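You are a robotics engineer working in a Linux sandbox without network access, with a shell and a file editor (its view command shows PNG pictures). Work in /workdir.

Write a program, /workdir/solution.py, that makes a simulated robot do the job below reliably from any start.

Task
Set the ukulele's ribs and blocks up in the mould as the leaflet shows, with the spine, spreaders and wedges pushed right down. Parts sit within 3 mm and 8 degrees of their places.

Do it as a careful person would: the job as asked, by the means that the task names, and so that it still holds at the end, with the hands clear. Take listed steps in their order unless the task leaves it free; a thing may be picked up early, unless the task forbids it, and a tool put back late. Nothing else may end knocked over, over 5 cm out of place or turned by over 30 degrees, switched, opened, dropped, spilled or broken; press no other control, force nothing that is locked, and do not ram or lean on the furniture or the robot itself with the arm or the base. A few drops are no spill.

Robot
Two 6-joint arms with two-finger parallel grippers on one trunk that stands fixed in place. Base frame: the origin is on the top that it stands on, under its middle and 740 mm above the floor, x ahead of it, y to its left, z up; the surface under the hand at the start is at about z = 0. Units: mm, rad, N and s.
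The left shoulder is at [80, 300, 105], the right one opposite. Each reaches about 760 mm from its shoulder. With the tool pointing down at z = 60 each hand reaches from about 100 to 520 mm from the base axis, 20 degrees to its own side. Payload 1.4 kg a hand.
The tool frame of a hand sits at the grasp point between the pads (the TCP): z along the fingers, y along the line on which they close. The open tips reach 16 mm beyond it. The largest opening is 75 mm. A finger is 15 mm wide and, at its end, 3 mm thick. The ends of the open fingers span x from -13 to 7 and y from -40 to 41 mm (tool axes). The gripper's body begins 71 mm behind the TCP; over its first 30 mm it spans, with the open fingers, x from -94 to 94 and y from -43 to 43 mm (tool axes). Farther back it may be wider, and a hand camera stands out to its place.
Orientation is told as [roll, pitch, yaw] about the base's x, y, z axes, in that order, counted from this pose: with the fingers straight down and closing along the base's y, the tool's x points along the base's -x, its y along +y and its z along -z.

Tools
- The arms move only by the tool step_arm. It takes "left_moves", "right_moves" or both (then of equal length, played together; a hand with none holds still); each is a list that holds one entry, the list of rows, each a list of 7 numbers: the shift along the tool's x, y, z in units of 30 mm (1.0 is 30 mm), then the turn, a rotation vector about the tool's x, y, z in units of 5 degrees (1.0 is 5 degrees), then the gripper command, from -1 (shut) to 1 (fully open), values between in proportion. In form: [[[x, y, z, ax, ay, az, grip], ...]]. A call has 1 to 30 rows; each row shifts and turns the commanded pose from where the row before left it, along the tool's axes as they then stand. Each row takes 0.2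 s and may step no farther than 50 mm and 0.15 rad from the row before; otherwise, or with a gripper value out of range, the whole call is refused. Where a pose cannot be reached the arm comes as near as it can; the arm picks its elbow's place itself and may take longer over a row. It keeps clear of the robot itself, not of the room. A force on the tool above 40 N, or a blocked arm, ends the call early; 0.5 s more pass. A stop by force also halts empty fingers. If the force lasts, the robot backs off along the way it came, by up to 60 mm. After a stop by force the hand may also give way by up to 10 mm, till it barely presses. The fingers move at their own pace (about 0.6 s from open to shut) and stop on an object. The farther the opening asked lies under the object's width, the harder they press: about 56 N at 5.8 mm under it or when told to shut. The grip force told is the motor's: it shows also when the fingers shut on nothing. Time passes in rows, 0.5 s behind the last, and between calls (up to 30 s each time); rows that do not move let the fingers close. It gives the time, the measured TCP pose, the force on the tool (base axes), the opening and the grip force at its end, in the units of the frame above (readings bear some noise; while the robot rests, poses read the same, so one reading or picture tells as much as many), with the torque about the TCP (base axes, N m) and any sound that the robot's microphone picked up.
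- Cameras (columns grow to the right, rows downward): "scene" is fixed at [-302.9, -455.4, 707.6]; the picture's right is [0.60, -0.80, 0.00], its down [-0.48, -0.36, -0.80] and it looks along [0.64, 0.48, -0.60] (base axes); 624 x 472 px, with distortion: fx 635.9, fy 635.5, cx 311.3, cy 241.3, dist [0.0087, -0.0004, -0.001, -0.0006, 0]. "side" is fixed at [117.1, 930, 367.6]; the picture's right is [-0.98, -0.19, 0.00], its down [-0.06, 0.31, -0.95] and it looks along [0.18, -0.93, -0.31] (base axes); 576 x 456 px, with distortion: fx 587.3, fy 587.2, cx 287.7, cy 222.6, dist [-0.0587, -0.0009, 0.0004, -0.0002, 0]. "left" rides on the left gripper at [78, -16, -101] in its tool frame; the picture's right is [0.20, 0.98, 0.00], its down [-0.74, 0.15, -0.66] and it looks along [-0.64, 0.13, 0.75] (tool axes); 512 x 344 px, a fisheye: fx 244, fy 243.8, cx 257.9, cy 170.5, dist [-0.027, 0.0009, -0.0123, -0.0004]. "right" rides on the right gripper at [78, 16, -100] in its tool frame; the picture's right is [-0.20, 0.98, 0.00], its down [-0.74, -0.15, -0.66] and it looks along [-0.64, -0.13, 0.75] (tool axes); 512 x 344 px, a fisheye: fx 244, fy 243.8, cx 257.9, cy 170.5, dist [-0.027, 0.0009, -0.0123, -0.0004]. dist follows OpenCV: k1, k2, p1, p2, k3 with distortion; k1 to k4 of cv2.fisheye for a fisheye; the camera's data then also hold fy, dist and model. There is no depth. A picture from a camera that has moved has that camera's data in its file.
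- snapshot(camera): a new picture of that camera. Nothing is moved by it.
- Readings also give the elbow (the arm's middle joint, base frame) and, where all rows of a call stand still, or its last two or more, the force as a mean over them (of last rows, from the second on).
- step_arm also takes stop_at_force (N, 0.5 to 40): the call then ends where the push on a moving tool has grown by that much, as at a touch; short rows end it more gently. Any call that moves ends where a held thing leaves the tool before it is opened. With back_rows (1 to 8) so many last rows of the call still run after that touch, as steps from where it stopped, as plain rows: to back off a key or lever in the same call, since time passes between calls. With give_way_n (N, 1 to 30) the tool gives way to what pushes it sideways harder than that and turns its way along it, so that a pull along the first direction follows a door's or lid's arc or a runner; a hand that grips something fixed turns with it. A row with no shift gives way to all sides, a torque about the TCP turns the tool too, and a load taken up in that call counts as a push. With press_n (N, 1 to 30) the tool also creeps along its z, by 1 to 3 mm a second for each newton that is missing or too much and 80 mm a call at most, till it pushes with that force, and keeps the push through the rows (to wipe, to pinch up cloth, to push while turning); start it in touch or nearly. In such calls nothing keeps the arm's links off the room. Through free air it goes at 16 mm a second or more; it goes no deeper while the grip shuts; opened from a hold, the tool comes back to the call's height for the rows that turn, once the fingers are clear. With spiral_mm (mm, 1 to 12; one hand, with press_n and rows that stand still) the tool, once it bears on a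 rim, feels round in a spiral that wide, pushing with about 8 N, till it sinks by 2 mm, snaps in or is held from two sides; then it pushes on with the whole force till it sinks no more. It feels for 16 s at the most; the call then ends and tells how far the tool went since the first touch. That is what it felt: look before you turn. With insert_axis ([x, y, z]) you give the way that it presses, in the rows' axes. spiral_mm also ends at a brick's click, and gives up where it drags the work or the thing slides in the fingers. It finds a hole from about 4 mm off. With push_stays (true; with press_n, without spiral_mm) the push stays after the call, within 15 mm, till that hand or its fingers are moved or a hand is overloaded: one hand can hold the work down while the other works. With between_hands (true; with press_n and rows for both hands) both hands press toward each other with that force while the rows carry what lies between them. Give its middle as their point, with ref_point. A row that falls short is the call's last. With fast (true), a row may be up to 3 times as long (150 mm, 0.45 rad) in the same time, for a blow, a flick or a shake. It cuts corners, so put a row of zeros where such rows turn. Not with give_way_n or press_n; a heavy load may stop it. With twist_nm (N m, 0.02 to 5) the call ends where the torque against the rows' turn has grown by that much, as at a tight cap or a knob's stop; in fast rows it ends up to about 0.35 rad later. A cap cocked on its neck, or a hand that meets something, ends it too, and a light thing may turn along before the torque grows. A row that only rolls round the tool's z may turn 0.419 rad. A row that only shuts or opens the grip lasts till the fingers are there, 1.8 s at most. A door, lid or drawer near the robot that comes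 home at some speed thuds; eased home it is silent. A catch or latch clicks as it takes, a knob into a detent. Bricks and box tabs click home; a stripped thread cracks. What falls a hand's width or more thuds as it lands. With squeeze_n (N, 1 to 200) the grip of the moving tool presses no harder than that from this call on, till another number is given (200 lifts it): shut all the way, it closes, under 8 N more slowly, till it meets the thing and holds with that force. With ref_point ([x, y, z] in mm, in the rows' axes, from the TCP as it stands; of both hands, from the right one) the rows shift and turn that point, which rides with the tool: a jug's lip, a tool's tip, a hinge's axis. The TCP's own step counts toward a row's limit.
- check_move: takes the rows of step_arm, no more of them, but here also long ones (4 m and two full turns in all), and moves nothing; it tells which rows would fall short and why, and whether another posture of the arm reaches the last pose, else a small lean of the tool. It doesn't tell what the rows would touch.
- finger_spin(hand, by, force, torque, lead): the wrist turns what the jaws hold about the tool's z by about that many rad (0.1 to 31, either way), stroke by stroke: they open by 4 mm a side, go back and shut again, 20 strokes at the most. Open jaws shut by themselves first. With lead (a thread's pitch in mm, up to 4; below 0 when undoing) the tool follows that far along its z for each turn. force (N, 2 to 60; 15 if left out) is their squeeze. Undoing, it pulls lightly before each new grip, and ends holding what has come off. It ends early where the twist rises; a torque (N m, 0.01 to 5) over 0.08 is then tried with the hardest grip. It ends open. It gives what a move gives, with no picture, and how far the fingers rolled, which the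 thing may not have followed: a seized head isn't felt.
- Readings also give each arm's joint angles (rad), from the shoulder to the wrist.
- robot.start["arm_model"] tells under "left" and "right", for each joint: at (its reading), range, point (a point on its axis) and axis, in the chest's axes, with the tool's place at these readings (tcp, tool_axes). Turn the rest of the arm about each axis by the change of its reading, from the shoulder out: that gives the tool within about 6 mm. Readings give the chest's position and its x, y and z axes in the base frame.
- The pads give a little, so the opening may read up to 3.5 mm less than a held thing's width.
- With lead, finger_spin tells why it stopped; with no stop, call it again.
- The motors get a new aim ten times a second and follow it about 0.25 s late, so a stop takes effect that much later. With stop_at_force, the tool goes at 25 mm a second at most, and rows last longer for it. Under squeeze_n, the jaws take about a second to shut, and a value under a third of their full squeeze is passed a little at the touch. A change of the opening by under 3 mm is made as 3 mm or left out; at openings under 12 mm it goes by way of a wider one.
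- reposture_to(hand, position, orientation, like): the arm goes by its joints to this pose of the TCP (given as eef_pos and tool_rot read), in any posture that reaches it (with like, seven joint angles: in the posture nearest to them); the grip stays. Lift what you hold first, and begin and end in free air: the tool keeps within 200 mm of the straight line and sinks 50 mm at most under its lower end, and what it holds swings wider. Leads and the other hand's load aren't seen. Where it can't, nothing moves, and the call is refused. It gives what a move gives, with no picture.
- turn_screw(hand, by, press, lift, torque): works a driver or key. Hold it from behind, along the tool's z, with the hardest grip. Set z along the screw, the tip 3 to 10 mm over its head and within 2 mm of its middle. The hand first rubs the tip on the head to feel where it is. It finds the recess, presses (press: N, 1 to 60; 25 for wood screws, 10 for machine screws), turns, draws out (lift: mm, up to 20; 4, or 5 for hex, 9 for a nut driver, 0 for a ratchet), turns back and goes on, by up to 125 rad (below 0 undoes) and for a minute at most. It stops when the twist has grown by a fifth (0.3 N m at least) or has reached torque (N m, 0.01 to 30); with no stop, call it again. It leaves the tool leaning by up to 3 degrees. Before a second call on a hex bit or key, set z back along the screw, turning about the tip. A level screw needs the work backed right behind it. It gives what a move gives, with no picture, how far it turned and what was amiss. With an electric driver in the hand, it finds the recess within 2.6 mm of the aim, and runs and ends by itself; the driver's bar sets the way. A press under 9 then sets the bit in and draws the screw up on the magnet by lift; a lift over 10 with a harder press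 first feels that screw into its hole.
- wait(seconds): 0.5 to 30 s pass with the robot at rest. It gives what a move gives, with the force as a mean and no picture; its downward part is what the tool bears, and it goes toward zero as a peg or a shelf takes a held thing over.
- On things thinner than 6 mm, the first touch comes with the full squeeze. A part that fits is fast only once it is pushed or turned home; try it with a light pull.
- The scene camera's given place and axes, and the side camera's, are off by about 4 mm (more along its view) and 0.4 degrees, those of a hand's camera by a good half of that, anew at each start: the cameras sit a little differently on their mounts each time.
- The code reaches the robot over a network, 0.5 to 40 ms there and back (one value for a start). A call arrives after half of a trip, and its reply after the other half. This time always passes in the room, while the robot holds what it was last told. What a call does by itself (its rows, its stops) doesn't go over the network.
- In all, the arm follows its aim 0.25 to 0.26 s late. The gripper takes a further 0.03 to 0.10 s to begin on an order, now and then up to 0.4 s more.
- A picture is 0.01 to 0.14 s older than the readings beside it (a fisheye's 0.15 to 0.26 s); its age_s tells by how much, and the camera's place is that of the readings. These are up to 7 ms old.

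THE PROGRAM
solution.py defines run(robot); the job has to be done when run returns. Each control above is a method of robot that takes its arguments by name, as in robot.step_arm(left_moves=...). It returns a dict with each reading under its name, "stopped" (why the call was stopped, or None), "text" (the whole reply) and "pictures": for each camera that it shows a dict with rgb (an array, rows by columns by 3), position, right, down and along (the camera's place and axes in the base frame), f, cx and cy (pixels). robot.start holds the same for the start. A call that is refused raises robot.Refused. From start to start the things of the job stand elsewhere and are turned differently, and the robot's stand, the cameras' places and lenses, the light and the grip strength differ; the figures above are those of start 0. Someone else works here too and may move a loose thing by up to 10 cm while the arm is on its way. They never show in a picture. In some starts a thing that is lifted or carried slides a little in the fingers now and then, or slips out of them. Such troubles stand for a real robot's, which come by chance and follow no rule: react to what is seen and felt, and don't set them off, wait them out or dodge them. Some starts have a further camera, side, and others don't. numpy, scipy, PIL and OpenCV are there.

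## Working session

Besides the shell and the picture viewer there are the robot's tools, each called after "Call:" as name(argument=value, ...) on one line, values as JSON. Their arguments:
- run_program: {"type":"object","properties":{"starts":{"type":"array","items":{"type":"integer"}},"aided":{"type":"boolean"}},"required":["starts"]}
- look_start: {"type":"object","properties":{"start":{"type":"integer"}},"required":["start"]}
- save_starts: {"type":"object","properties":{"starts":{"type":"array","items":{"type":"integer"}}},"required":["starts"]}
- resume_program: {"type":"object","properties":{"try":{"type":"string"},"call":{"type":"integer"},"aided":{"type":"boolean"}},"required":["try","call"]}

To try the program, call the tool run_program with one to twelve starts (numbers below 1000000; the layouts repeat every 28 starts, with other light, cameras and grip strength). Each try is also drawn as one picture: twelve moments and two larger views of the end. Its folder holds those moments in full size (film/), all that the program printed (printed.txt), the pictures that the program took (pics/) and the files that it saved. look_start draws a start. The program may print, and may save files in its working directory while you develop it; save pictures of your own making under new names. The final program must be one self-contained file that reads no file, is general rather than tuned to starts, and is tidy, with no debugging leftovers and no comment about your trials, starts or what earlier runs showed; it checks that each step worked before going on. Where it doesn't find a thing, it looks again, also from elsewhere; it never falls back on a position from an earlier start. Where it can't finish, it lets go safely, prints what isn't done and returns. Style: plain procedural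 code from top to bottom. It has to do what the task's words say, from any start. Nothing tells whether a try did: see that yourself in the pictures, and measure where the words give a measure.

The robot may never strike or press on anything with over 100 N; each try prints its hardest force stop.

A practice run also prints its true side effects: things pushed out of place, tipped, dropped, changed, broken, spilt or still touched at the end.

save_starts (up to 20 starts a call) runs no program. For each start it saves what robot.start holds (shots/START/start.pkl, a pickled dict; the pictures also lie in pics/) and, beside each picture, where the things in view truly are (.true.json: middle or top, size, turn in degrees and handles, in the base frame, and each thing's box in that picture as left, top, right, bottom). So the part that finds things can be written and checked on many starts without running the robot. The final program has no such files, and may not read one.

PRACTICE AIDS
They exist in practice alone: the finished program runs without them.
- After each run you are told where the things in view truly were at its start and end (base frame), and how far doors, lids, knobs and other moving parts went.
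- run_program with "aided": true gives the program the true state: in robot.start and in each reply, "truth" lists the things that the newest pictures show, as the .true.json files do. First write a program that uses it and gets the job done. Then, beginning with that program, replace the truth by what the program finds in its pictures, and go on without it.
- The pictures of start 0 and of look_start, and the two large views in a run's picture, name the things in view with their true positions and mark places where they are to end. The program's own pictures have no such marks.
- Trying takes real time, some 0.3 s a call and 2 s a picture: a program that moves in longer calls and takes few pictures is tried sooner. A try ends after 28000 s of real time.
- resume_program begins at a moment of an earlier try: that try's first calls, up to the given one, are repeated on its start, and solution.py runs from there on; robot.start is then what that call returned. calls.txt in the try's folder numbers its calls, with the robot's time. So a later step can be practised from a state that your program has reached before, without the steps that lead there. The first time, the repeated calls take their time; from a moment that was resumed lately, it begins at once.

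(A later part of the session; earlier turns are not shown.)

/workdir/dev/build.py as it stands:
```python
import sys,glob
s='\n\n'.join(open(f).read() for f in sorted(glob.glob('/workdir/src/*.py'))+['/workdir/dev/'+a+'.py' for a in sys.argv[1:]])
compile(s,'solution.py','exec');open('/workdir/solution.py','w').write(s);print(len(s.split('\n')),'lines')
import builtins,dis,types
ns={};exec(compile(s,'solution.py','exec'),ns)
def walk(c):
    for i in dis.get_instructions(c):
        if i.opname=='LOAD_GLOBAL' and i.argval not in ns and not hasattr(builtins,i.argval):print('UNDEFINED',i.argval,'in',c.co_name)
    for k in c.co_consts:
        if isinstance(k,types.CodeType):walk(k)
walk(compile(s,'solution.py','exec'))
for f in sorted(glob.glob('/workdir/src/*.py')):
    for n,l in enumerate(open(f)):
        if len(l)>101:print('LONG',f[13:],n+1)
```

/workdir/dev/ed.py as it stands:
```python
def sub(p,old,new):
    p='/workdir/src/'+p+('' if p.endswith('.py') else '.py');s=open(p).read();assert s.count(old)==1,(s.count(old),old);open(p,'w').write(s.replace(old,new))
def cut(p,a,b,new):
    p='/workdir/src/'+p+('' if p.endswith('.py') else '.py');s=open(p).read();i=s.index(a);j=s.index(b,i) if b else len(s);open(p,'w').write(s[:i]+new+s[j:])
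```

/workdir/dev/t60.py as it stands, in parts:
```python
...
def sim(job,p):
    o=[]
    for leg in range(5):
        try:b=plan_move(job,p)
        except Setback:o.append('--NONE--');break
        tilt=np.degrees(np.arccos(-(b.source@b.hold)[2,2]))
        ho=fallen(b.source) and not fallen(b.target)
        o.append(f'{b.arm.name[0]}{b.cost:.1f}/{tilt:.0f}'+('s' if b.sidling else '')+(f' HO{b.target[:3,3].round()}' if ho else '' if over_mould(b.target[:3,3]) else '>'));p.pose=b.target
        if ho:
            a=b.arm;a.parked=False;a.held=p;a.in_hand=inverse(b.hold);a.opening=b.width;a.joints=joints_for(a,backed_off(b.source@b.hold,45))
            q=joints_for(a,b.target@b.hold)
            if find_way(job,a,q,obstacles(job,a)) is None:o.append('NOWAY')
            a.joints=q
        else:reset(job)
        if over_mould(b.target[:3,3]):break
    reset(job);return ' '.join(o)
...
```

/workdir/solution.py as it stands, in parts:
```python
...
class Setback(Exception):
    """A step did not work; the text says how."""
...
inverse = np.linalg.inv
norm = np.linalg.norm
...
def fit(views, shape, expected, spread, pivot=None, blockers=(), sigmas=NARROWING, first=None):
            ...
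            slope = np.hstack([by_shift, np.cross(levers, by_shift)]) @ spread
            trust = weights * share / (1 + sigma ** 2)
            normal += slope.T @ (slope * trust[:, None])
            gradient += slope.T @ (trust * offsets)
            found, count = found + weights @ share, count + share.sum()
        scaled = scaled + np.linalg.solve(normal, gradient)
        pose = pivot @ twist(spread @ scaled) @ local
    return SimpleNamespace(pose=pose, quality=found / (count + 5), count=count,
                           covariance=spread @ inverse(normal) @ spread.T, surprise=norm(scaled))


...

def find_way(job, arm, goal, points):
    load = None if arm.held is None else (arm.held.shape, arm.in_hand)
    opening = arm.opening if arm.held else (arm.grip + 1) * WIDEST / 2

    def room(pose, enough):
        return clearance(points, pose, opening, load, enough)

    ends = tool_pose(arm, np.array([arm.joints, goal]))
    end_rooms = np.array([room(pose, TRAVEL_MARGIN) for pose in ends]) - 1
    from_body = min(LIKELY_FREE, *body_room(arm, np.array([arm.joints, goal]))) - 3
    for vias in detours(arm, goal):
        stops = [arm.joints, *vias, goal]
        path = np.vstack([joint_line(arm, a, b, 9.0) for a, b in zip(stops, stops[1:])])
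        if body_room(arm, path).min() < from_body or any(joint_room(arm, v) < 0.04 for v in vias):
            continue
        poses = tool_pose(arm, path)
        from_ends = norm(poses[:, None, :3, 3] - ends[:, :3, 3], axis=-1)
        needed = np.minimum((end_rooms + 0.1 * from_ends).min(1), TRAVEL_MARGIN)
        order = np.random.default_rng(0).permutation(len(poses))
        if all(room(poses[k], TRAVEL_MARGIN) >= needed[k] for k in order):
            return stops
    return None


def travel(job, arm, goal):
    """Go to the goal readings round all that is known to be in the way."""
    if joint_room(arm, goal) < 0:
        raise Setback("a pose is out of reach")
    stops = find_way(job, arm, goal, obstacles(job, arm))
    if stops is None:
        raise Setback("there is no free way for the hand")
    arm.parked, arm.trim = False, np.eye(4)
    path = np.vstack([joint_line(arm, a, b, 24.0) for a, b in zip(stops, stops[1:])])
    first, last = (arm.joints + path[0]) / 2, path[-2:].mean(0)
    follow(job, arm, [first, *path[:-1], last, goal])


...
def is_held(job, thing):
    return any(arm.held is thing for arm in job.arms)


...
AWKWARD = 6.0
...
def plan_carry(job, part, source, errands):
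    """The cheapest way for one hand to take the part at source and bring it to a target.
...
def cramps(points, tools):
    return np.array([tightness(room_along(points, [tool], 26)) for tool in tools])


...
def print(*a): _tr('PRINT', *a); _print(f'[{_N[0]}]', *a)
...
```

```bash
cd /workdir; grep -E "LAID|FOUND|PLAN|HAND_OVER|sight|TAKEN|SEATED|PRINT|FAILED|LETGO" runs/053_start140/trace.txt | cut -c1-210; grep -n "" runs/053_start140/trace.txt | sed -n '/^[0-9]*:\[6[2-9][0-9]\]/p' | cut -c1-150
```

```text
[119] PLAN neck block left cost 3.5 tilt 8 tcp [ 0.   4.3 71.3] open 58 w 38.0 src [-131. -161.    0.   -0.   -0.   87.] tgt [106.   0.  10.   0.   0.  90.]
[124]    sight neck block q0.71/126   0.9  -1.0  -1.2  -0.1  -0.2  -0.4 fixed
[130] TAKEN neck block off plan   0.4   0.1   0.4  -0.1  -0.2  -0.6 op 37.2
[135] LAID neck block [  30. -222.   10.   25.  -25.  -88.]
[145] FOUND [('neck block', (16, -222, -70, 0.54)), ('tail block', (-172, 107, 76, 0.71)), ('spine', (39, -321, -12, 0.42)), ('long spreader', (82, 279, -13, 0.63)), ('short spreader', (-99, -335, 55, 0.54)), (
[149] PLAN neck block left cost 3.7 tilt 8 tcp [ 0.  12.1 11. ] open 58 w 38.0 src [  16. -222.    9.   69.  -70.  -70.] tgt [-192. -214.  156.    0.    0.   -3.]
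[156]    sight neck block q0.61/139   0.2   0.6  -0.2   0.1   0.0   0.5 fixed
[162] TAKEN neck block off plan   0.1  -0.3   1.6  -0.3  -0.6  -0.1 op 37.2
[162] HAND_OVER
[165] PLAN neck block right cost 4.4 tilt 44 tcp [-0.  -9.3 50.9] open 58 w 38.0 src [-192. -214.  160.    0.   -0.   -4.] tgt [106.   0.  10.  -0.  -0. -90.]
[170]    sight neck block q0.65/137  -2.3   0.7  -0.7   0.5   0.1  -0.2 fixed
[180] TAKEN neck block off plan   0.6  -0.4  -1.5   0.2  -0.5   0.4 op 37.2
[205] LETGO q0.58/134 104.5  -0.3   9.8  -0.0  -0.2 -89.7
[205] SEATED neck block  -1.5  -0.3   0.0   0.0   0.0   0.3 t 420.8
[209] PLAN tail block left cost 4.2 tilt 0 tcp [-0.  -3.  65.4] open 50 w 30.0 src [-172.  107.   -0.    0.    0.   76.] tgt [-107.    0.   10.    0.    0.   90.]
[215]    sight tail block q0.75/105  -0.2  -0.4  -0.2   0.0  -0.1   0.1 fixed
[221] TAKEN tail block off plan   0.1   2.4   0.6   0.2  -0.1   0.1 op 29.0
[226] LAID tail block [-142. -268.   10.   16.   36.  129.]
[237] FOUND [('tail block', (-137, -261, 100, 0.56)), ('spine', (39, -321, -12, 0.42)), ('long spreader', (82, 279, -13, 0.63)), ('short spreader', (-99, -335, 55, 0.54)), ('medium spreader', (-101, 284, 11, 0.
[239] PLAN tail block right cost 2.6 tilt 0 tcp [ 0.  13.   9.7] open 50 w 30.0 src [-137. -261.    8.   42.  100.  100.] tgt [-124. -153.  169.   -0.   -0. -172.]
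[245]    sight tail block q0.70/127  -0.2   0.8  -0.2   0.0  -0.1  -0.3 fixed
[251] TAKEN tail block off plan  -0.2  -0.4  -0.7  -0.0   0.6  -0.0 op 29.0
[251] HAND_OVER
[254] PLAN tail block left cost 3.8 tilt 32 tcp [-0.  -1.8 70. ] open 50 w 30.0 src [-126. -153.  169.   -0.   -0. -172.] tgt [-107.    0.   10.   -0.   -0.  -90.]
[259]    sight tail block q0.69/136   1.9  -2.9  -3.4  -0.8  -0.2   1.4 FREE
[269] TAKEN tail block off plan  -0.3  -1.6  -0.3  -0.5   0.4  -0.5 op 29.2
[287]   -> FAILED
[302]   -> FAILED
[320] LETGO q0.58/64 -106.4  -1.2  10.0   1.0  -1.0 -89.6
[320] SEATED tail block   0.6  -1.2   0.0   0.0   0.0   0.4 t 611.9
[320] PLAN spine right cost 3.4 tilt 24 tcp [-33.7   0.   32.8] open 38 w 18.0 src [  39. -321.   -1.   -0.    0.  -12.] tgt [-0.  0. 10.  0.  0.  0.]
[327]    sight spine q0.46/270   2.1  -0.0  -0.0  -0.1  -0.4   1.1 FREE
[333] TAKEN spine off plan  -0.3   0.4   1.2   0.3   0.2   0.9 op 17.6
[346]   -> FAILED
[365] LETGO q0.47/199  -1.6  -0.2   9.1   0.8  -0.4   0.3
[365] SEATED spine  -1.1  -0.2   0.0   0.0   0.0   0.3 t 685.2
[365] PLAN long spreader left cost 2.1 tilt 0 tcp [23.   0.  36.3] open 36 w 16.0 src [ 82. 279.   0.   0.   0. -13.] tgt [-60.   0.  14.  -0.  -0. -90.]
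[373]    sight long spreader q0.76/157   1.5  -1.3  -0.6  -0.1  -0.0   0.2 fixed
[379] TAKEN long spreader off plan  -1.6   0.3  -0.8  -0.2   0.0  -0.4 op 15.2
[385] LAID long spreader [ -99. -249.   10.    6.  -45. -158.]
[395] FOUND [('long spreader', (-92, -253, -114, 0.42)), ('short spreader', (-99, -335, 55, 0.54)), ('medium spreader', (-101, 284, 11, 0.55)), ('neck wedge', (65, 152, 178, 0.0)), ('tail wedge', (65, -152, 0, 
[395] PLAN long spreader left cost 2.8 tilt 0 tcp [-38.   13.   23.2] open 66 w 46.3 src [ -92. -253.    7.   24. -114. -114.] tgt [  75. -215.  109.    0.    0.   33.]
[403]    sight long spreader q0.72/174  -1.4   0.8   0.4   0.0   0.2  -0.2 fixed
[409] TAKEN long spreader off plan   0.6   0.1   0.2  -0.1   0.1   0.2 op 46.0
[409] HAND_OVER
[415] PLAN long spreader right cost 3.1 tilt 24 tcp [26.3  0.  39.5] open 36 w 16.0 src [  74. -214.  103.    1.    1.   33.] tgt [-60.   0.  14.   0.   0.  90.]
[420]    sight long spreader q0.47/177   2.5  -0.3  -1.7   1.3  -0.2  -0.5 FREE
[430] TAKEN long spreader off plan  -1.2   0.2  -0.1   0.2  -0.1   0.1 op 15.2
[471] LETGO q0.74/120 -60.1   0.3  15.8   0.3  -0.0  90.4
[471] SEATED long spreader  -0.6   0.3   0.0   0.0   0.0   0.4 t 898.6
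[471] PLAN short spreader left cost 5.0 tilt 36 tcp [-24.7  -0.   42.6] open 36 w 16.0 src [ -99. -335.   -0.   -0.   -0.   55.] tgt [22.  0. 14.  0.  0. 90.]
[480]    sight short spreader q0.63/157   1.2  -2.4  -0.4   0.1   0.2   0.1 FREE
[487] TAKEN short spreader off plan   2.3   0.1   1.5   0.6   0.4   0.5 op 15.2
[526] LETGO q0.81/114  21.1  -0.2  14.1  -0.0   0.2  89.9
[526] SEATED short spreader  -1.4  -0.2   0.0   0.0   0.0  -0.1 t 984.4
[528] PLAN medium spreader left cost 2.5 tilt 8 tcp [21.7  0.  44.2] open 36 w 16.0 src [-101.  284.   -0.    0.   -0.   11.] tgt [ 68.   0.  14.  -0.  -0. -90.]
[534]    sight medium spreader q0.70/141   1.8  -0.3  -0.3  -0.1  -0.1  -0.7 fixed
[540] TAKEN medium spreader off plan  -1.5   0.3  -0.3  -0.4   0.2  -0.4 op 15.2
[581] LETGO q0.81/117  67.1  -1.2  13.3   0.4   0.6 -89.6
[581] SEATED medium spreader  -1.4  -1.2   0.0   0.0   0.0   0.4 t 1048.8
[581] PLAN neck wedge left cost 2.6 tilt 16 tcp [ 2.5 -0.  91.7] open 34 w 14.0 src [ 65. 152.   3.   0.  -0. 178.] tgt [ 91.   0.  10.   0.   0. 180.]
[585]    sight neck wedge q0.63/77  -0.8  -0.2   1.0  -0.0  -0.0   1.3 fixed
[591] TAKEN neck wedge off plan   1.1   0.8   1.9   0.4   0.0   1.4 op 13.0
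[596] LAID neck wedge [ -86. -214.   10.   15.   37.  132.]
[607] FOUND [('neck wedge', (-87, -210, 100, 0.46)), ('tail wedge', (65, -152, 0, 0.0)), ('wedge holder', (65, 152, 179, 0.53)), ('wedge holder', (65, -152, -1, 0.51))]
[607] PLAN neck wedge right cost 3.1 tilt 0 tcp [ 0.  12.  20.5] open 32 w 12.0 src [ -87. -210.    7.   42.  100.  100.] tgt [ -62. -161.  108.    0.    0.  108.]
[613]    sight neck wedge q0.62/133   0.1   0.7  -0.7  -0.1   0.0  -0.0 fixed
[619] TAKEN neck wedge off plan  -0.1  -0.2   0.9  -0.3  -0.2  -0.0 op 10.8
[619] HAND_OVER
[624] PLAN neck wedge left cost 3.1 tilt 24 tcp [ 3.7 -0.  91.2] open 34 w 14.0 src [ -64. -164.  109.   -2.    1.  108.] tgt [ 91.   0.  10.   0.   0. 180.]
[629]    sight neck wedge q0.62/117   1.7  -2.4  -1.1  -1.0  -0.4   1.7 fixed
[639] TAKEN neck wedge off plan   2.4  -0.5  -2.2  -0.4  -0.4  -0.7 op 12.6
[672] PRINT Trouble while setting the neck wedge: it does not go right down.
[675] SEATED left rib   0.5   0.0   0.0   0.0   0.0  -0.2 t 1214.5
[675] SEATED right rib   0.3  -0.5   0.0   0.0   0.0   0.0 t 1214.5
[675] SEATED neck block  -0.2  -0.0   0.0   0.0   0.0  -0.2 t 1214.5
[675] SEATED tail block   1.0  -0.1   0.0   0.0   0.0  -0.2 t 1214.5
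[677] SEATED spine  -1.6  -0.4   0.0   0.0   0.0   0.1 t 1217.9
[677] SEATED long spreader  -1.6   0.3   0.0   0.0   0.0  -0.2 t 1217.9
[677] SEATED short spreader  -1.0  -0.3   0.0   0.0   0.0   0.3 t 1217.9
[677] SEATED medium spreader  -1.1  -0.0   0.0   0.0   0.0   0.1 t 1217.9
[693]   -> FAILED
[721] LETGO q0.72/71  87.7  -1.4  10.3  -0.5  -0.3 -179.5
[723] SEATED neck wedge  -0.2  -0.4   0.0   0.0   0.0   0.3 t 1264.9
[723] PLAN tail wedge left cost 3.8 tilt 24 tcp [-0.7  0.  91.2] open 34 w 14.0 src [  65. -152.    4.   -0.   -0.   -0.] tgt [-93.   0.  10.   0.   0.   0.]
[727]    sight tail wedge q0.64/83  -1.1  -0.5   0.2  -0.1   0.0   1.1 fixed
[733] TAKEN tail wedge off plan  -3.1   0.1  -1.0   0.1   0.1  -0.0 op 12.6
[738] LAID tail wedge [  19. -212.   10.   22.  -30. -105.]
[748] FOUND [('tail wedge', (19, -213, -83, 0.45)), ('wedge holder', (65, 152, 179, 0.53)), ('wedge holder', (65, -152, -1, 0.51))]
[748] PLAN tail wedge right cost 3.3 tilt 8 tcp [ 0.  13.9 21.8] open 32 w 12.0 src [  19. -213.    7.   59.  -83.  -83.] tgt [  -3.  213.  141.   -0.   -0. -166.]
[754]    sight tail wedge q0.52/128   1.1  -0.1  -0.4   0.0  -0.1   0.1 fixed
[760] TAKEN tail wedge off plan  -0.3   1.9  -0.7  -0.0   0.3   0.0 op 10.8
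[760] HAND_OVER
[763] PLAN tail wedge left cost 4.1 tilt 32 tcp [ 1.8 -0.  90.6] open 34 w 14.0 src [  -3.  214.  139.    0.   -0. -165.] tgt [-93.   0.  10.   0.   0. 180.]
[767]    sight tail wedge q0.66/123   0.3   0.1  -0.6   1.1  -0.2   1.0 FREE
[778] TAKEN tail wedge off plan   2.8   1.0  -0.3   0.6  -0.3   0.9 op 12.8
[813] LETGO q0.56/46 -94.0   0.2   9.6   0.4   0.3 179.7
[813] SEATED tail wedge  -1.3   0.2   0.0   0.0   0.0  -0.3 t 1421.6
[815] SEATED left rib  -1.5  -0.1   0.0   0.0   0.0   0.7 t 1425.8
[815] SEATED right rib  -1.0  -2.3   0.0   0.0   0.0  -0.1 t 1425.8
[815] SEATED neck block   0.7   0.1   0.0   0.0   0.0   0.7 t 1425.8
[815] SEATED tail block  -1.7   0.3   0.0   0.0   0.0  -0.8 t 1425.8
[817] SEATED spine  -1.2   0.6   0.0   0.0   0.0  -0.1 t 1428.3
[817] SEATED long spreader  -1.4  -0.4   0.0   0.0   0.0   0.2 t 1428.3
[817] SEATED short spreader  -1.1  -0.7   0.0   0.0   0.0  -0.2 t 1428.3
[817] SEATED medium spreader  -1.3  -1.3   0.0   0.0   0.0  -0.6 t 1428.3
[817] SEATED neck wedge   0.8  -0.1   0.0   0.0   0.0   0.1 t 1428.3
[819] SEATED tail wedge   0.7   0.3   0.0   0.0   0.0   0.2 t 1430.2
[820] PRINT All parts are in their places.
223:[622]    watch -154.9 -164.1  99.6  -0.5  -1.6 -72.0 q0.59/84 op10.8 [1 0 3] ih 
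224:[624] PLAN neck wedge left cost 3.1 tilt 24 tcp [ 3.7 -0.  91.2] open 34 w 14.0 src [ -64. -164.  109.   -2.    1.  108.] tgt [ 91.   0.  10.   0.
225:[629]    sight neck wedge q0.62/117   1.7  -2.4  -1.1  -1.0  -0.4   1.7 fixed
226:[639]    watch -149.2 -165.6 143.4  -1.2  -3.0 -70.1 q0.73/122 op12.6 [-3  5 -6] ih 
227:[639] TAKEN neck wedge off plan   2.4  -0.5  -2.2  -0.4  -0.4  -0.7 op 12.6
228:[641]    watch   3.2   2.3  79.9   0.0  -0.4   0.4 q0.76/370 op12.6 [-2  0  1] ih 
229:[641]   gate rise 71.4 aside [-4.  0.]
230:[643]    watch  -3.3   3.2  73.8   0.3  -0.1   0.5 q0.74/408 op12.6 [ 5 -2  4] ih 
231:[645]    watch  -5.3   1.4  73.6   0.0   0.1   0.2 q0.74/429 op12.6 [-4  3 -3] ih 
232:[647]    watch  -5.4  -0.3  66.7  -0.1   0.1  -0.3 q0.72/466 op12.6 [ 5 -4  3] ih 
233:[647]   -> passed
234:[647]   gate rise 39.6 aside [0.5 2. ]
235:[649]    watch   0.2   1.1  41.5   5.6  -2.4  -0.5 q0.68/533 op12.6 [-1  0  3] ih 
236:[651]    watch   0.6   2.9  34.5   6.1  -3.0  -0.1 q0.68/560 op12.6 [ 3 -3  3] ih 
237:[651]   -> passed
238:[651]   gate rise 4.8 aside [0.  2.2]
239:[653]    watch  -7.4   0.9  11.7  10.7   3.2   0.9 q0.69/705 op12.6 [-4  5 -3] ih   5.6   1.3   0.7   0.6  -2.9   0.8
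240:[655]    watch  -5.7   3.0   7.8  11.4   0.9  -0.5 q0.70/674 op12.6 [ 4 -3  2] ih 
241:[657]    watch  -5.6   3.0   8.0  11.4   0.9  -0.5 q0.69/674 op12.6 [-3  1 -4] ih 
242:[659]    watch  -5.5   2.8   8.2  11.2   0.9  -0.1 q0.69/695 op12.6 [-3  0 -4] ih 
243:[661]    watch  -4.4   4.1   5.3  11.3   0.7  -0.3 q0.70/671 op12.6 [-1 -5 11] ih 
244:[665]    watch  -6.6  -2.9   1.1  -0.1   2.9  -1.0 q0.67/665 op12.6 [ 3 -2  6] ih   3.2  -0.9   0.0  -0.5  -2.2  -0.6
245:[665]   -> passed
246:[669]    watch  -4.4  -0.2   0.9  -0.1   0.8  -0.2 q0.70/615 op12.6 [ 2 -5  4] ih 
247:[672]    watch  -4.4  -0.1   0.9   0.1   0.7  -0.0 q0.69/615 op12.6 [-4  0 -3] ih 
248:[672] PRINT Trouble while setting the neck wedge: it does not go right down.
249:[673] CHECK_ASSEMBLY
250:[675]   check left rib q0.73/184   0.5   0.0   0.6   1.0  -0.3  -0.2
251:[675] SEATED left rib   0.5   0.0   0.0   0.0   0.0  -0.2 t 1214.5
252:[675]   check right rib q0.68/120   0.3  -0.5  -0.4  -0.5   0.1   0.0
253:[675] SEATED right rib   0.3  -0.5   0.0   0.0   0.0   0.0 t 1214.5
254:[675]   check neck block q0.68/89  -0.2  -0.0  -1.4  -0.1  -0.4  -0.2
255:[675] SEATED neck block  -0.2  -0.0   0.0   0.0   0.0  -0.2 t 1214.5
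256:[675]   check tail block q0.76/77   1.0  -0.1   0.4   0.7  -0.4  -0.2
257:[675] SEATED tail block   1.0  -0.1   0.0   0.0   0.0  -0.2 t 1214.5
258:[675]   check spine q0.74/148  -1.8  -0.0  -2.9  -0.0   1.8   0.3
259:[677] SEATED spine  -1.6  -0.4   0.0   0.0   0.0   0.1 t 1217.9
260:[677]   check long spreader q0.83/220  -1.6   0.3  -1.7   1.0  -0.2  -0.2
261:[677] SEATED long spreader  -1.6   0.3   0.0   0.0   0.0  -0.2 t 1217.9
262:[677]   check short spreader q0.82/120  -1.0  -0.3   0.5   0.2  -0.3   0.3
263:[677] SEATED short spreader  -1.0  -0.3   0.0   0.0   0.0   0.3 t 1217.9
264:[677]   check medium spreader q0.81/65  -1.1  -0.0   0.4   0.1  -0.2   0.1
265:[677] SEATED medium spreader  -1.1  -0.0   0.0   0.0   0.0   0.1 t 1217.9
266:[677] ASSEMBLY OK
267:[679]    watch   7.9  -1.9  81.7  -0.6  -2.2   1.1 q0.76/311 op12.6 [-2  0  1] ih  -2.4   0.5   0.7   0.1   1.9   0.5
268:[679]   gate rise 71.4 aside [-4.  0.]
269:[681]    watch  -2.8   0.6  77.2   0.2  -0.4  -0.3 q0.78/364 op12.6 [0 0 2] ih 
270:[683]    watch  -1.5  -1.4  65.5  -0.3  -0.6  -0.0 q0.78/397 op12.6 [ 5 -3  4] ih 
271:[683]   -> passed
272:[683]   gate rise 39.6 aside [0.5 2. ]
273:[685]    watch  -0.9   3.6  42.7   6.0  -3.0  -0.1 q0.73/485 op12.6 [0 0 2] ih 
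274:[687]    watch  -0.8   4.0  42.9   6.2  -3.1   0.2 q0.72/484 op12.6 [-3  4 -4] ih 
275:[689]    watch  -1.0   3.2  44.5   6.3  -2.6  -0.4 q0.72/474 op12.6 [-4  4 -4] ih 
276:[691]    watch  -1.0   2.1  43.3   6.1  -2.6  -0.2 q0.71/485 op12.6 [ 4 -3  3] ih 
277:[693]    watch   0.2   2.1  39.5   5.9  -3.3  -0.0 q0.72/497 op12.6 [ 2 -3  3] ih 
278:[693]   -> FAILED
279:[694]   gate rise 39.6 aside [0.5 3.2]
280:[696]    watch  -0.1   2.7  43.6   5.9  -2.8  -0.2 q0.72/478 op12.6 [-2  0  2] ih 
281:[698]    watch   0.6   4.4  36.1   6.1  -3.0  -0.1 q0.72/509 op12.6 [ 1 -4  3] ih 
282:[698]   -> passed
283:[698]   gate rise 4.8 aside [0.  2.2]
```

```bash
cd /workdir; python3 dev/build.py; python3 - <<'E'
import ast,re,collections
s=open('/workdir/solution.py').read();t=ast.parse(s)
names=collections.Counter(n.id for n in ast.walk(t) if isinstance(n,ast.Name) and isinstance(n.ctx,ast.Load))
for n in t.body:
    d=[n.name] if isinstance(n,(ast.FunctionDef,ast.ClassDef)) else [x.id for a in getattr(n,'targets',[]) for x in ast.walk(a) if isinstance(x,ast.Name)]
    if isinstance(n,(ast.Import,ast.ImportFrom)):d=[a.asname or a.name for a in n.names]
    for k in d:
        if not names[k]:print('unused global',k)
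for f in ast.walk(t):
    if isinstance(f,ast.FunctionDef):
        L={n.id for n in ast.walk(f) if isinstance(n,ast.Name) and isinstance(n.ctx,ast.Load)}
        St={n.id for n in ast.walk(f) if isinstance(n,ast.Name) and isinstance(n.ctx,ast.Store)}|{a.arg for a in f.args.args}
        u=St-L-{'_'}
        if u:print('unused in',f.name,u)
att=collections.Counter(n.attr for n in ast.walk(t) if isinstance(n,ast.Attribute) and isinstance(n.ctx,ast.Load))
for c in ast.walk(t):
    if isinstance(c,ast.Call) and getattr(c.func,'id','')=='SimpleNamespace':
        for k in c.keywords:
            if not att[k.arg]:print('unused attr',k.arg)
    if isinstance(c,ast.Attribute) and isinstance(c.ctx,ast.Store) and not att[c.attr]:print('unused attr',c.attr)
E
sed -n '1,12p;/^def fallen_handles/,$p' src/70_planning.py
```

```text
2182 lines
unused global run
unused in find_way {'job'}
unused attr surprise
# ---------------------------------------------------------------------------------------------
# Choosing a hand and a grip
# ---------------------------------------------------------------------------------------------

STANDOFF = 45.0
TILTS = np.radians([0, *np.outer([8, 16, 24, 28, 32, 36, 40, 44], [1, -1]).ravel()])
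LEAST_ROOM = 2.0
PAD = 7.0
AWKWARD = 6.0
PUT_DOWN_SIDE = 305.0
HANDOVER_HEIGHTS = (100.0, 170.0)

def fallen_handles(part, pose, for_handover):
    """The handles of a part that lies like this, each with x to the back of the hand."""
    size, up = np.ptp(part.shape.points, axis=0), np.round(pose[Z, :3])
    lengthwise, height = np.eye(3)[size.argmax()], np.abs(up) @ size
    anywhere = itertools.product(np.linspace(-1, 1, 5) * (size.max() / 2 - 8), (1, -1))
    for off, way in SPARE_ENDS[part.kind] if for_handover else anywhere:
        across = np.cross(up, way * lengthwise)
        place = [0, 0, size[Z] / 2] + up * height / 2 + off * lengthwise
        yield (frame(np.column_stack([way * lengthwise, across, up]), place),
               np.abs(across) @ size, (height - 3, height - 5), 0.01 * abs(off))


def grips(part, source, target):
    """The tool's poses in the part's frame for a carry between such poses, with their widths
    and costs. They keep the part off the hand's body and camera."""
    if fallen(source):
        places = fallen_handles(part, source, not fallen(target))
    else:
        places = ((top @ turn, *rest) for top, *rest in handles(part)
                  for turn in (np.eye(4), HALF_TURN))
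    options = [(top @ DOWN @ shift(z=depth - PAD) @ spin(Y, tilt) @ shift(z=PAD - FINGERTIP),
                width, cost + 4 * tilt ** 2 + 25 / depth)
               for top, width, depths, cost in places for tilt in TILTS for depth in depths]
    holds, widths, costs = (np.array(column) for column in zip(*options))
    in_hand = apply(inverse(holds), part.shape.points[::4])
    free = np.all([(in_hand @ planes[:, :3].T + planes[:, 3]).max(-1).min(-1) > LEAST_ROOM
                   for _, planes in hand_hulls(0)[-2:]], 0)
    return holds[free], widths[free], costs[free]


def backed_off(tools, distance, sidling=False):
    """The tool poses drawn straight up. Close to its own foot an arm cannot do that, and has to
    sidle: it draws a tilted tool mostly sideways, and turns it upright on the way."""
    if not sidling:
        return shift(z=distance) @ tools
    away = unit(-tools[..., :3, Z] * [1, 1, 0]) * 0.8 + [0, 0, 0.45]
    righting = -0.0045 * np.sign(tools[..., Z, X])
    return frame(np.eye(3), distance * away) @ tools @ spin(Y, distance * righting)


def way_in(tool, distance, sidling=False):
    """Poses on the tool's way to this pose from a distance."""
    return np.array([backed_off(tool, d, sidling) for d in (distance, distance / 2, 14, 6, 0)])


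def awkwardness(arm, tools, distance, sidling=False):
    """A cost for working at these tool poses and backing off; infinite if out of reach."""
    joints = joints_for(arm, np.stack([tools, backed_off(tools, distance, sidling)]))
    room = joint_room(arm, joints).min(0)
    stretch = np.nan_to_num(joints[..., 2]).min(0)
    from_body = body_room(arm, joints).min(0)
    cost = (10 * np.maximum(0, 0.15 - room) + 3 * np.maximum(0, 0.8 - stretch)
            + 0.08 * np.maximum(0, LIKELY_FREE - from_body))
    return np.where((room > 0.03) & (from_body > -10), cost, np.inf)


def taking_costs(job, arm, part, source, holds):
    """The awkwardness of taking the part at source by each hold, and whether to sidle."""
    tools, lift = source @ holds, rise_to_clear(job, part, source)
    straight, sidling = awkwardness(arm, tools, lift), awkwardness(arm, tools, lift, True) + 2
    sidling[(np.abs(tools[..., Z, X]) < 0.2) | (lift > STANDOFF) | (part.kind == "wedge")] = np.inf
    return np.minimum(straight, sidling), sidling < straight


def room_along(points, tools, opening):
    """The hand's least clearance at these poses."""
    return min(clearance(points, tool, opening, enough=8.0) for tool in tools)


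def tightness(room):
    return np.inf if room < LEAST_ROOM else 0.06 * max(0, 6 - room) ** 2


def rise_to_clear(job, part, pose):
    """How far the part has to be above this pose to be clear of the mould and all in it."""
    edges = apply(pose, part.shape.points)
    around = np.vstack([apply(thing.pose, thing.shape.skin) for thing in assembly(job)])
    near = cKDTree(edges[:, :2]).query(around[:, :2], distance_upper_bound=15)[0] < 15
    return max(STANDOFF, around[near, Z].max(initial=0) + 10 - edges[:, Z].min())


def plan_carry(job, part, source, errands):
    """The cheapest way for one hand to take the part at source and bring it to a target.
    An errand is a hand with a target."""
    holds, widths, costs = grips(part, source, errands[0][1])
    lift, rise = (rise_to_clear(job, part, pose) for pose in (source, errands[0][1]))
    held_out, options = is_held(job, part) and source is part.pose, []
    for arm, target in (errand for errand in errands if errand[0].held is None or not held_out):
        taking, sidling = taking_costs(job, arm, part, source, holds)
        total = costs + taking + awkwardness(arm, target @ holds, rise)
        options += [SimpleNamespace(arm=arm, hold=holds[k], width=widths[k], cost=total[k],
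                                    sidling=sidling[k], source=source, target=target)
                    for k in np.flatnonzero(np.isfinite(total))]
    scenes = {arm.name: [obstacles(job, arm, [part], parked) for parked in (not held_out, True)]
              for arm in job.arms}
    best, least = None, np.inf
    for plan in sorted(options, key=lambda plan: plan.cost):
        if plan.cost >= least:
            break
        (now, then), load = scenes[plan.arm.name], (part.shape, inverse(plan.hold))
        taking = way_in(source @ plan.hold, lift, plan.sidling)
        placing = way_in(plan.target @ plan.hold, rise)
        plan.cost += tightness(min(room_along(then, placing, plan.width + gap) for gap in (8, 0)))
        if plan.cost >= least or plan.sidling and clearance(now, taking[0], plan.width, load) < 6:
            continue
        plan.cost, plan.opening = min(
            (plan.cost + tightness(room_along(now, taking, plan.width + gap)) + 0.05 * (20 - gap),
             plan.width + gap) for gap in (20, 14, 9))
        for tools in [taking] if held_out else [taking, placing]:
            plan.cost += crampedness(job, plan.arm, tools) if plan.cost < least else 0.0
        if plan.cost < least:
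            best, least = plan, plan.cost
    return best


def goal_poses(part):
    return [part.goal, part.goal @ HALF_TURN][:1 + part.reversible]


def free_spots(job, part, pose):
    """Poses in which the part could stand, or lie as at this pose, well clear of all else."""
    x, y, yaw = job.chance.uniform([-280, -290, -np.pi], [130, 290, np.pi], (3000, 3)).T
    posture = shift(*-pose[:2, 3]) @ pose if fallen(pose) else np.eye(4)
    spots = (shift(x, y) @ spin(Z, yaw) @ posture)[x > job.arms[0].base[X, 3] + 130]
    points = np.vstack([obstacles(job, arm, [part], other_parked=True) for arm in job.arms])
    standing = cKDTree(points[points[:, Z] < ABOVE_PARTS, :2])
    outlines = apply(spots, part.shape.points[::12])[..., :2]
    clear = standing.query(outlines, distance_upper_bound=25)[0].min(1) > 25
    return spots[clear & (np.abs(outlines[..., Y]).max(1) < PUT_DOWN_SIDE)][:250]


def resting_place(job, arm):
    """A free spot at which the hand can set down what it holds."""
    spots, hold = free_spots(job, arm.held, arm.held.plan.source), inverse(arm.in_hand)
    costs = awkwardness(arm, spots @ hold, STANDOFF)
    points = obstacles(job, arm)
    for spot in spots[np.argsort(costs)[:np.isfinite(costs).sum()]]:
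        tools = way_in(spot @ hold, STANDOFF)
        if room_along(points, tools, arm.opening + 9) > 6 and crampedness(job, arm, tools) == 0:
            return spot
    raise Setback("there is no free place to put it down")


def cramps(points, tools):
    return np.array([tightness(room_along(points, [tool], 26)) for tool in tools])


def receiving_costs(job, arm, part, spots, other_hand):
    """For each spot, a rough cost of taking the part there from the other hand, whose points are
    given in the part's frame, and bringing it to its goal, by a stopover if need be."""
    holds, _, costs = (column[::3] for column in grips(part, part.goal, part.goal))
    points = obstacles(job, arm, [part], other_parked=True)
    onward = [awkwardness(arm, goal @ holds, 70.0) + cramps(points, goal @ holds)
              for goal in goal_poses(part)]
    costs = costs + cramps(other_hand, holds) + np.minimum(np.min(onward, 0), 2 * AWKWARD)
    return (costs + awkwardness(arm, spots[:, None] @ holds, STANDOFF)).min(1)


def handovers(job, part):
    """Errands in which one hand holds a fallen part upright in the air for the other."""
    spots = free_spots(job, part, part.goal)
    spots = shift(z=job.chance.uniform(*HANDOVER_HEIGHTS, len(spots))) @ spots
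    holds, widths, costs = grips(part, part.pose, part.goal)
    hand = by_height(hand_points(holds[0], widths[0]))
    totals = [(costs + awkwardness(arm, spots[:, None] @ holds, STANDOFF)).min(1)
              + receiving_costs(job, other_arm(job, arm), part, spots, hand) for arm in job.arms]
    return [(arm, spots[k]) for arm, total in zip(job.arms, totals)
            for k in np.argsort(total)[:4] if total[k] < np.min(totals) + 3]


def stopovers(job, part, errands):
    """Free spots, the likeliest to suit both a first and a second carry first."""
    spots = free_spots(job, part, part.pose)
    holds, _, costs = (column[::4] for column in grips(part, part.pose, part.pose))
    first, second = np.full((2, len(spots)), np.inf)
    for arm in job.arms:
        there = costs + awkwardness(arm, spots[:, None] @ holds, STANDOFF)
        if arm.held is None:
            taking = taking_costs(job, arm, part, part.pose, holds)[0]
            first = np.minimum(first, (there + taking).min(1))
        for goal in (target for hand, target in errands if hand is arm):
            second = np.minimum(second, (there + awkwardness(arm, goal @ holds, 70.0)).min(1))
    return spots[np.argsort(first + second)]


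def relays(job, part, errands):
    """Plans for carrying the part to a stopover, each with the cost of the carry on from there."""
    for spot in stopovers(job, part, errands)[:12]:
        second = plan_carry(job, part, spot, errands)
        first = second and plan_carry(job, part, part.pose, [(arm, spot) for arm in job.arms])
        if first:
            first.cost += second.cost + 1
            yield first


def plan_move(job, part):
    """Plan the part's next carry: to its goal, or to the other hand if it has fallen over, or,
    where no one grip suits both ends of the way, to a place on the table."""
    lying = fallen(part.pose)
    errands = handovers(job, part) if lying else list(itertools.product(job.arms, goal_poses(part)))
    direct = errands and plan_carry(job, part, part.pose, errands)
    plans = [direct] if direct else []
    if (lying or part.kind != "wedge") and not (direct and direct.cost < AWKWARD):
        plans += itertools.islice(relays(job, part, errands), 3)
    if not plans:
        raise Setback("no hand can take it and reach its place")
    return min(plans, key=lambda plan: plan.cost)
```

```bash
cat > /tmp/e1.py <<'E'
from ed import *
sub('30_vision','''                           covariance=spread @ inverse(normal) @ spread.T, surprise=norm(scaled))''','''                           covariance=spread @ inverse(normal) @ spread.T)''')
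sub('50_motion','def find_way(job, arm, goal, points):','def find_way(arm, goal, points):')
sub('50_motion','find_way(job, arm, goal, obstacles','find_way(arm, goal, obstacles')
sub('70_planning','''    held_out, options = is_held(job, part) and source is part.pose, []
    for arm, target in (errand for errand in errands if errand[0].held is None or not held_out):
''','''    held_out = is_held(job, part) and source is part.pose
    options = []
    for arm, target in errands:
        if held_out and arm.held is part:
            continue
''')
sub('70_planning','''def cramps(points, tools):
''','''def tightness_at(points, tools):
''')
sub('70_planning','cramps(points, goal @ holds)','tightness_at(points, goal @ holds)')
sub('70_planning','''    costs = costs + cramps(other_hand, holds) + np.minimum(np.min(onward, 0), 2 * AWKWARD)''','''    costs = costs + tightness_at(other_hand, holds) + np.minimum(np.min(onward, 0), 2 * AWKWARD)''')
sub('70_planning','''    direct = errands and plan_carry(job, part, part.pose, errands)
''','''    if not errands:
        raise Setback("there is no place where the hands can meet")
    direct = plan_carry(job, part, part.pose, errands)
''')
E
cd /workdir/dev; PYTHONPATH=.:$PYTHONPATH python3 /tmp/e1.py; sed -i 's/find_way(job,a,q/find_way(a,q/' t60.py; timeout 200 python3 t60.py 3; cd ..; rm -rf dev/src_054; cp -r src dev/src_054; python3 dev/build.py; grep -nE "open\(|pickle|truth|_tr\(" solution.py; tail -32 solution.py
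```

```text
3 [ 360. -230.] neck block [ -67. -170.] r5.5/0> l2.3/0 HO[-46. 236. 114.] r3.4/28 19s
3 [ 360. -230.] spine [ -55. -345.] r5.4/0> l2.5/0 HO[-161.  153.  135.] r1.8/16 8s
3 [ 360. -230.] short spreader [-185. -267.] r6.0/0> l2.7/0 HO[ -70. -164.  121.] r2.8/16 23s
3 [ 360. -230.] tail wedge [  30. -146.] r8.1/0> l3.4/0 HO[-188.  224.  130.] r3.8/28 15s
2187 lines
        part.attempts += 1
        try:
            advance(job, part)
            if len(loose) == 1 and part.seated:
                check_assembly(job)
        except Setback as setback:
            print(f"Trouble while setting the {part.name}: {setback}.")
            for remedy in (recover, check_assembly):
                with contextlib.suppress(Setback):
                    remedy(job)


def withdraw(job):
    """Set down whatever is still held, and park both hands."""
    with contextlib.suppress(Setback):
        empty_hands(job)
    for arm in job.arms:
        with contextlib.suppress(Setback):
            park(job, arm)


def run(robot):
    job = new_job(robot)
    try:
        set_out(job)
        find_missing(job, survey(job, 5))
        assemble(job)
    except Setback as setback:
        print(f"Stopping: {setback}.")
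    withdraw(job)
    undone = [part.name for part in job.parts if not part.seated]
    print("Not done: " + ", ".join(undone) if undone else "All parts are in their places.")
```

```bash
cd /workdir; wc -l solution.py; python3 -c "import ast;ast.parse(open('solution.py').read())"; tail -30 solution.py; ls runs | tail -5
```

```text
2186 solution.py
            advance(job, part)
            if len(loose) == 1 and part.seated:
                check_assembly(job)
        except Setback as setback:
            print(f"Trouble while setting the {part.name}: {setback}.")
            for remedy in (recover, check_assembly):
                with contextlib.suppress(Setback):
                    remedy(job)


def withdraw(job):
    """Set down whatever is still held, and park both hands."""
    with contextlib.suppress(Setback):
        empty_hands(job)
    for arm in job.arms:
        with contextlib.suppress(Setback):
            park(job, arm)


def run(robot):
    job = new_job(robot)
    try:
        set_out(job)
        find_missing(job, survey(job, 5))
        assemble(job)
    except Setback as setback:
        print(f"Stopping: {setback}.")
    withdraw(job)
    undone = [part.name for part in job.parts if not part.seated]
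    print("Not done: " + ", ".join(undone) if undone else "All parts are in their places.")
051_start149
051_start153
051_start155
052_start147
053_start140
```

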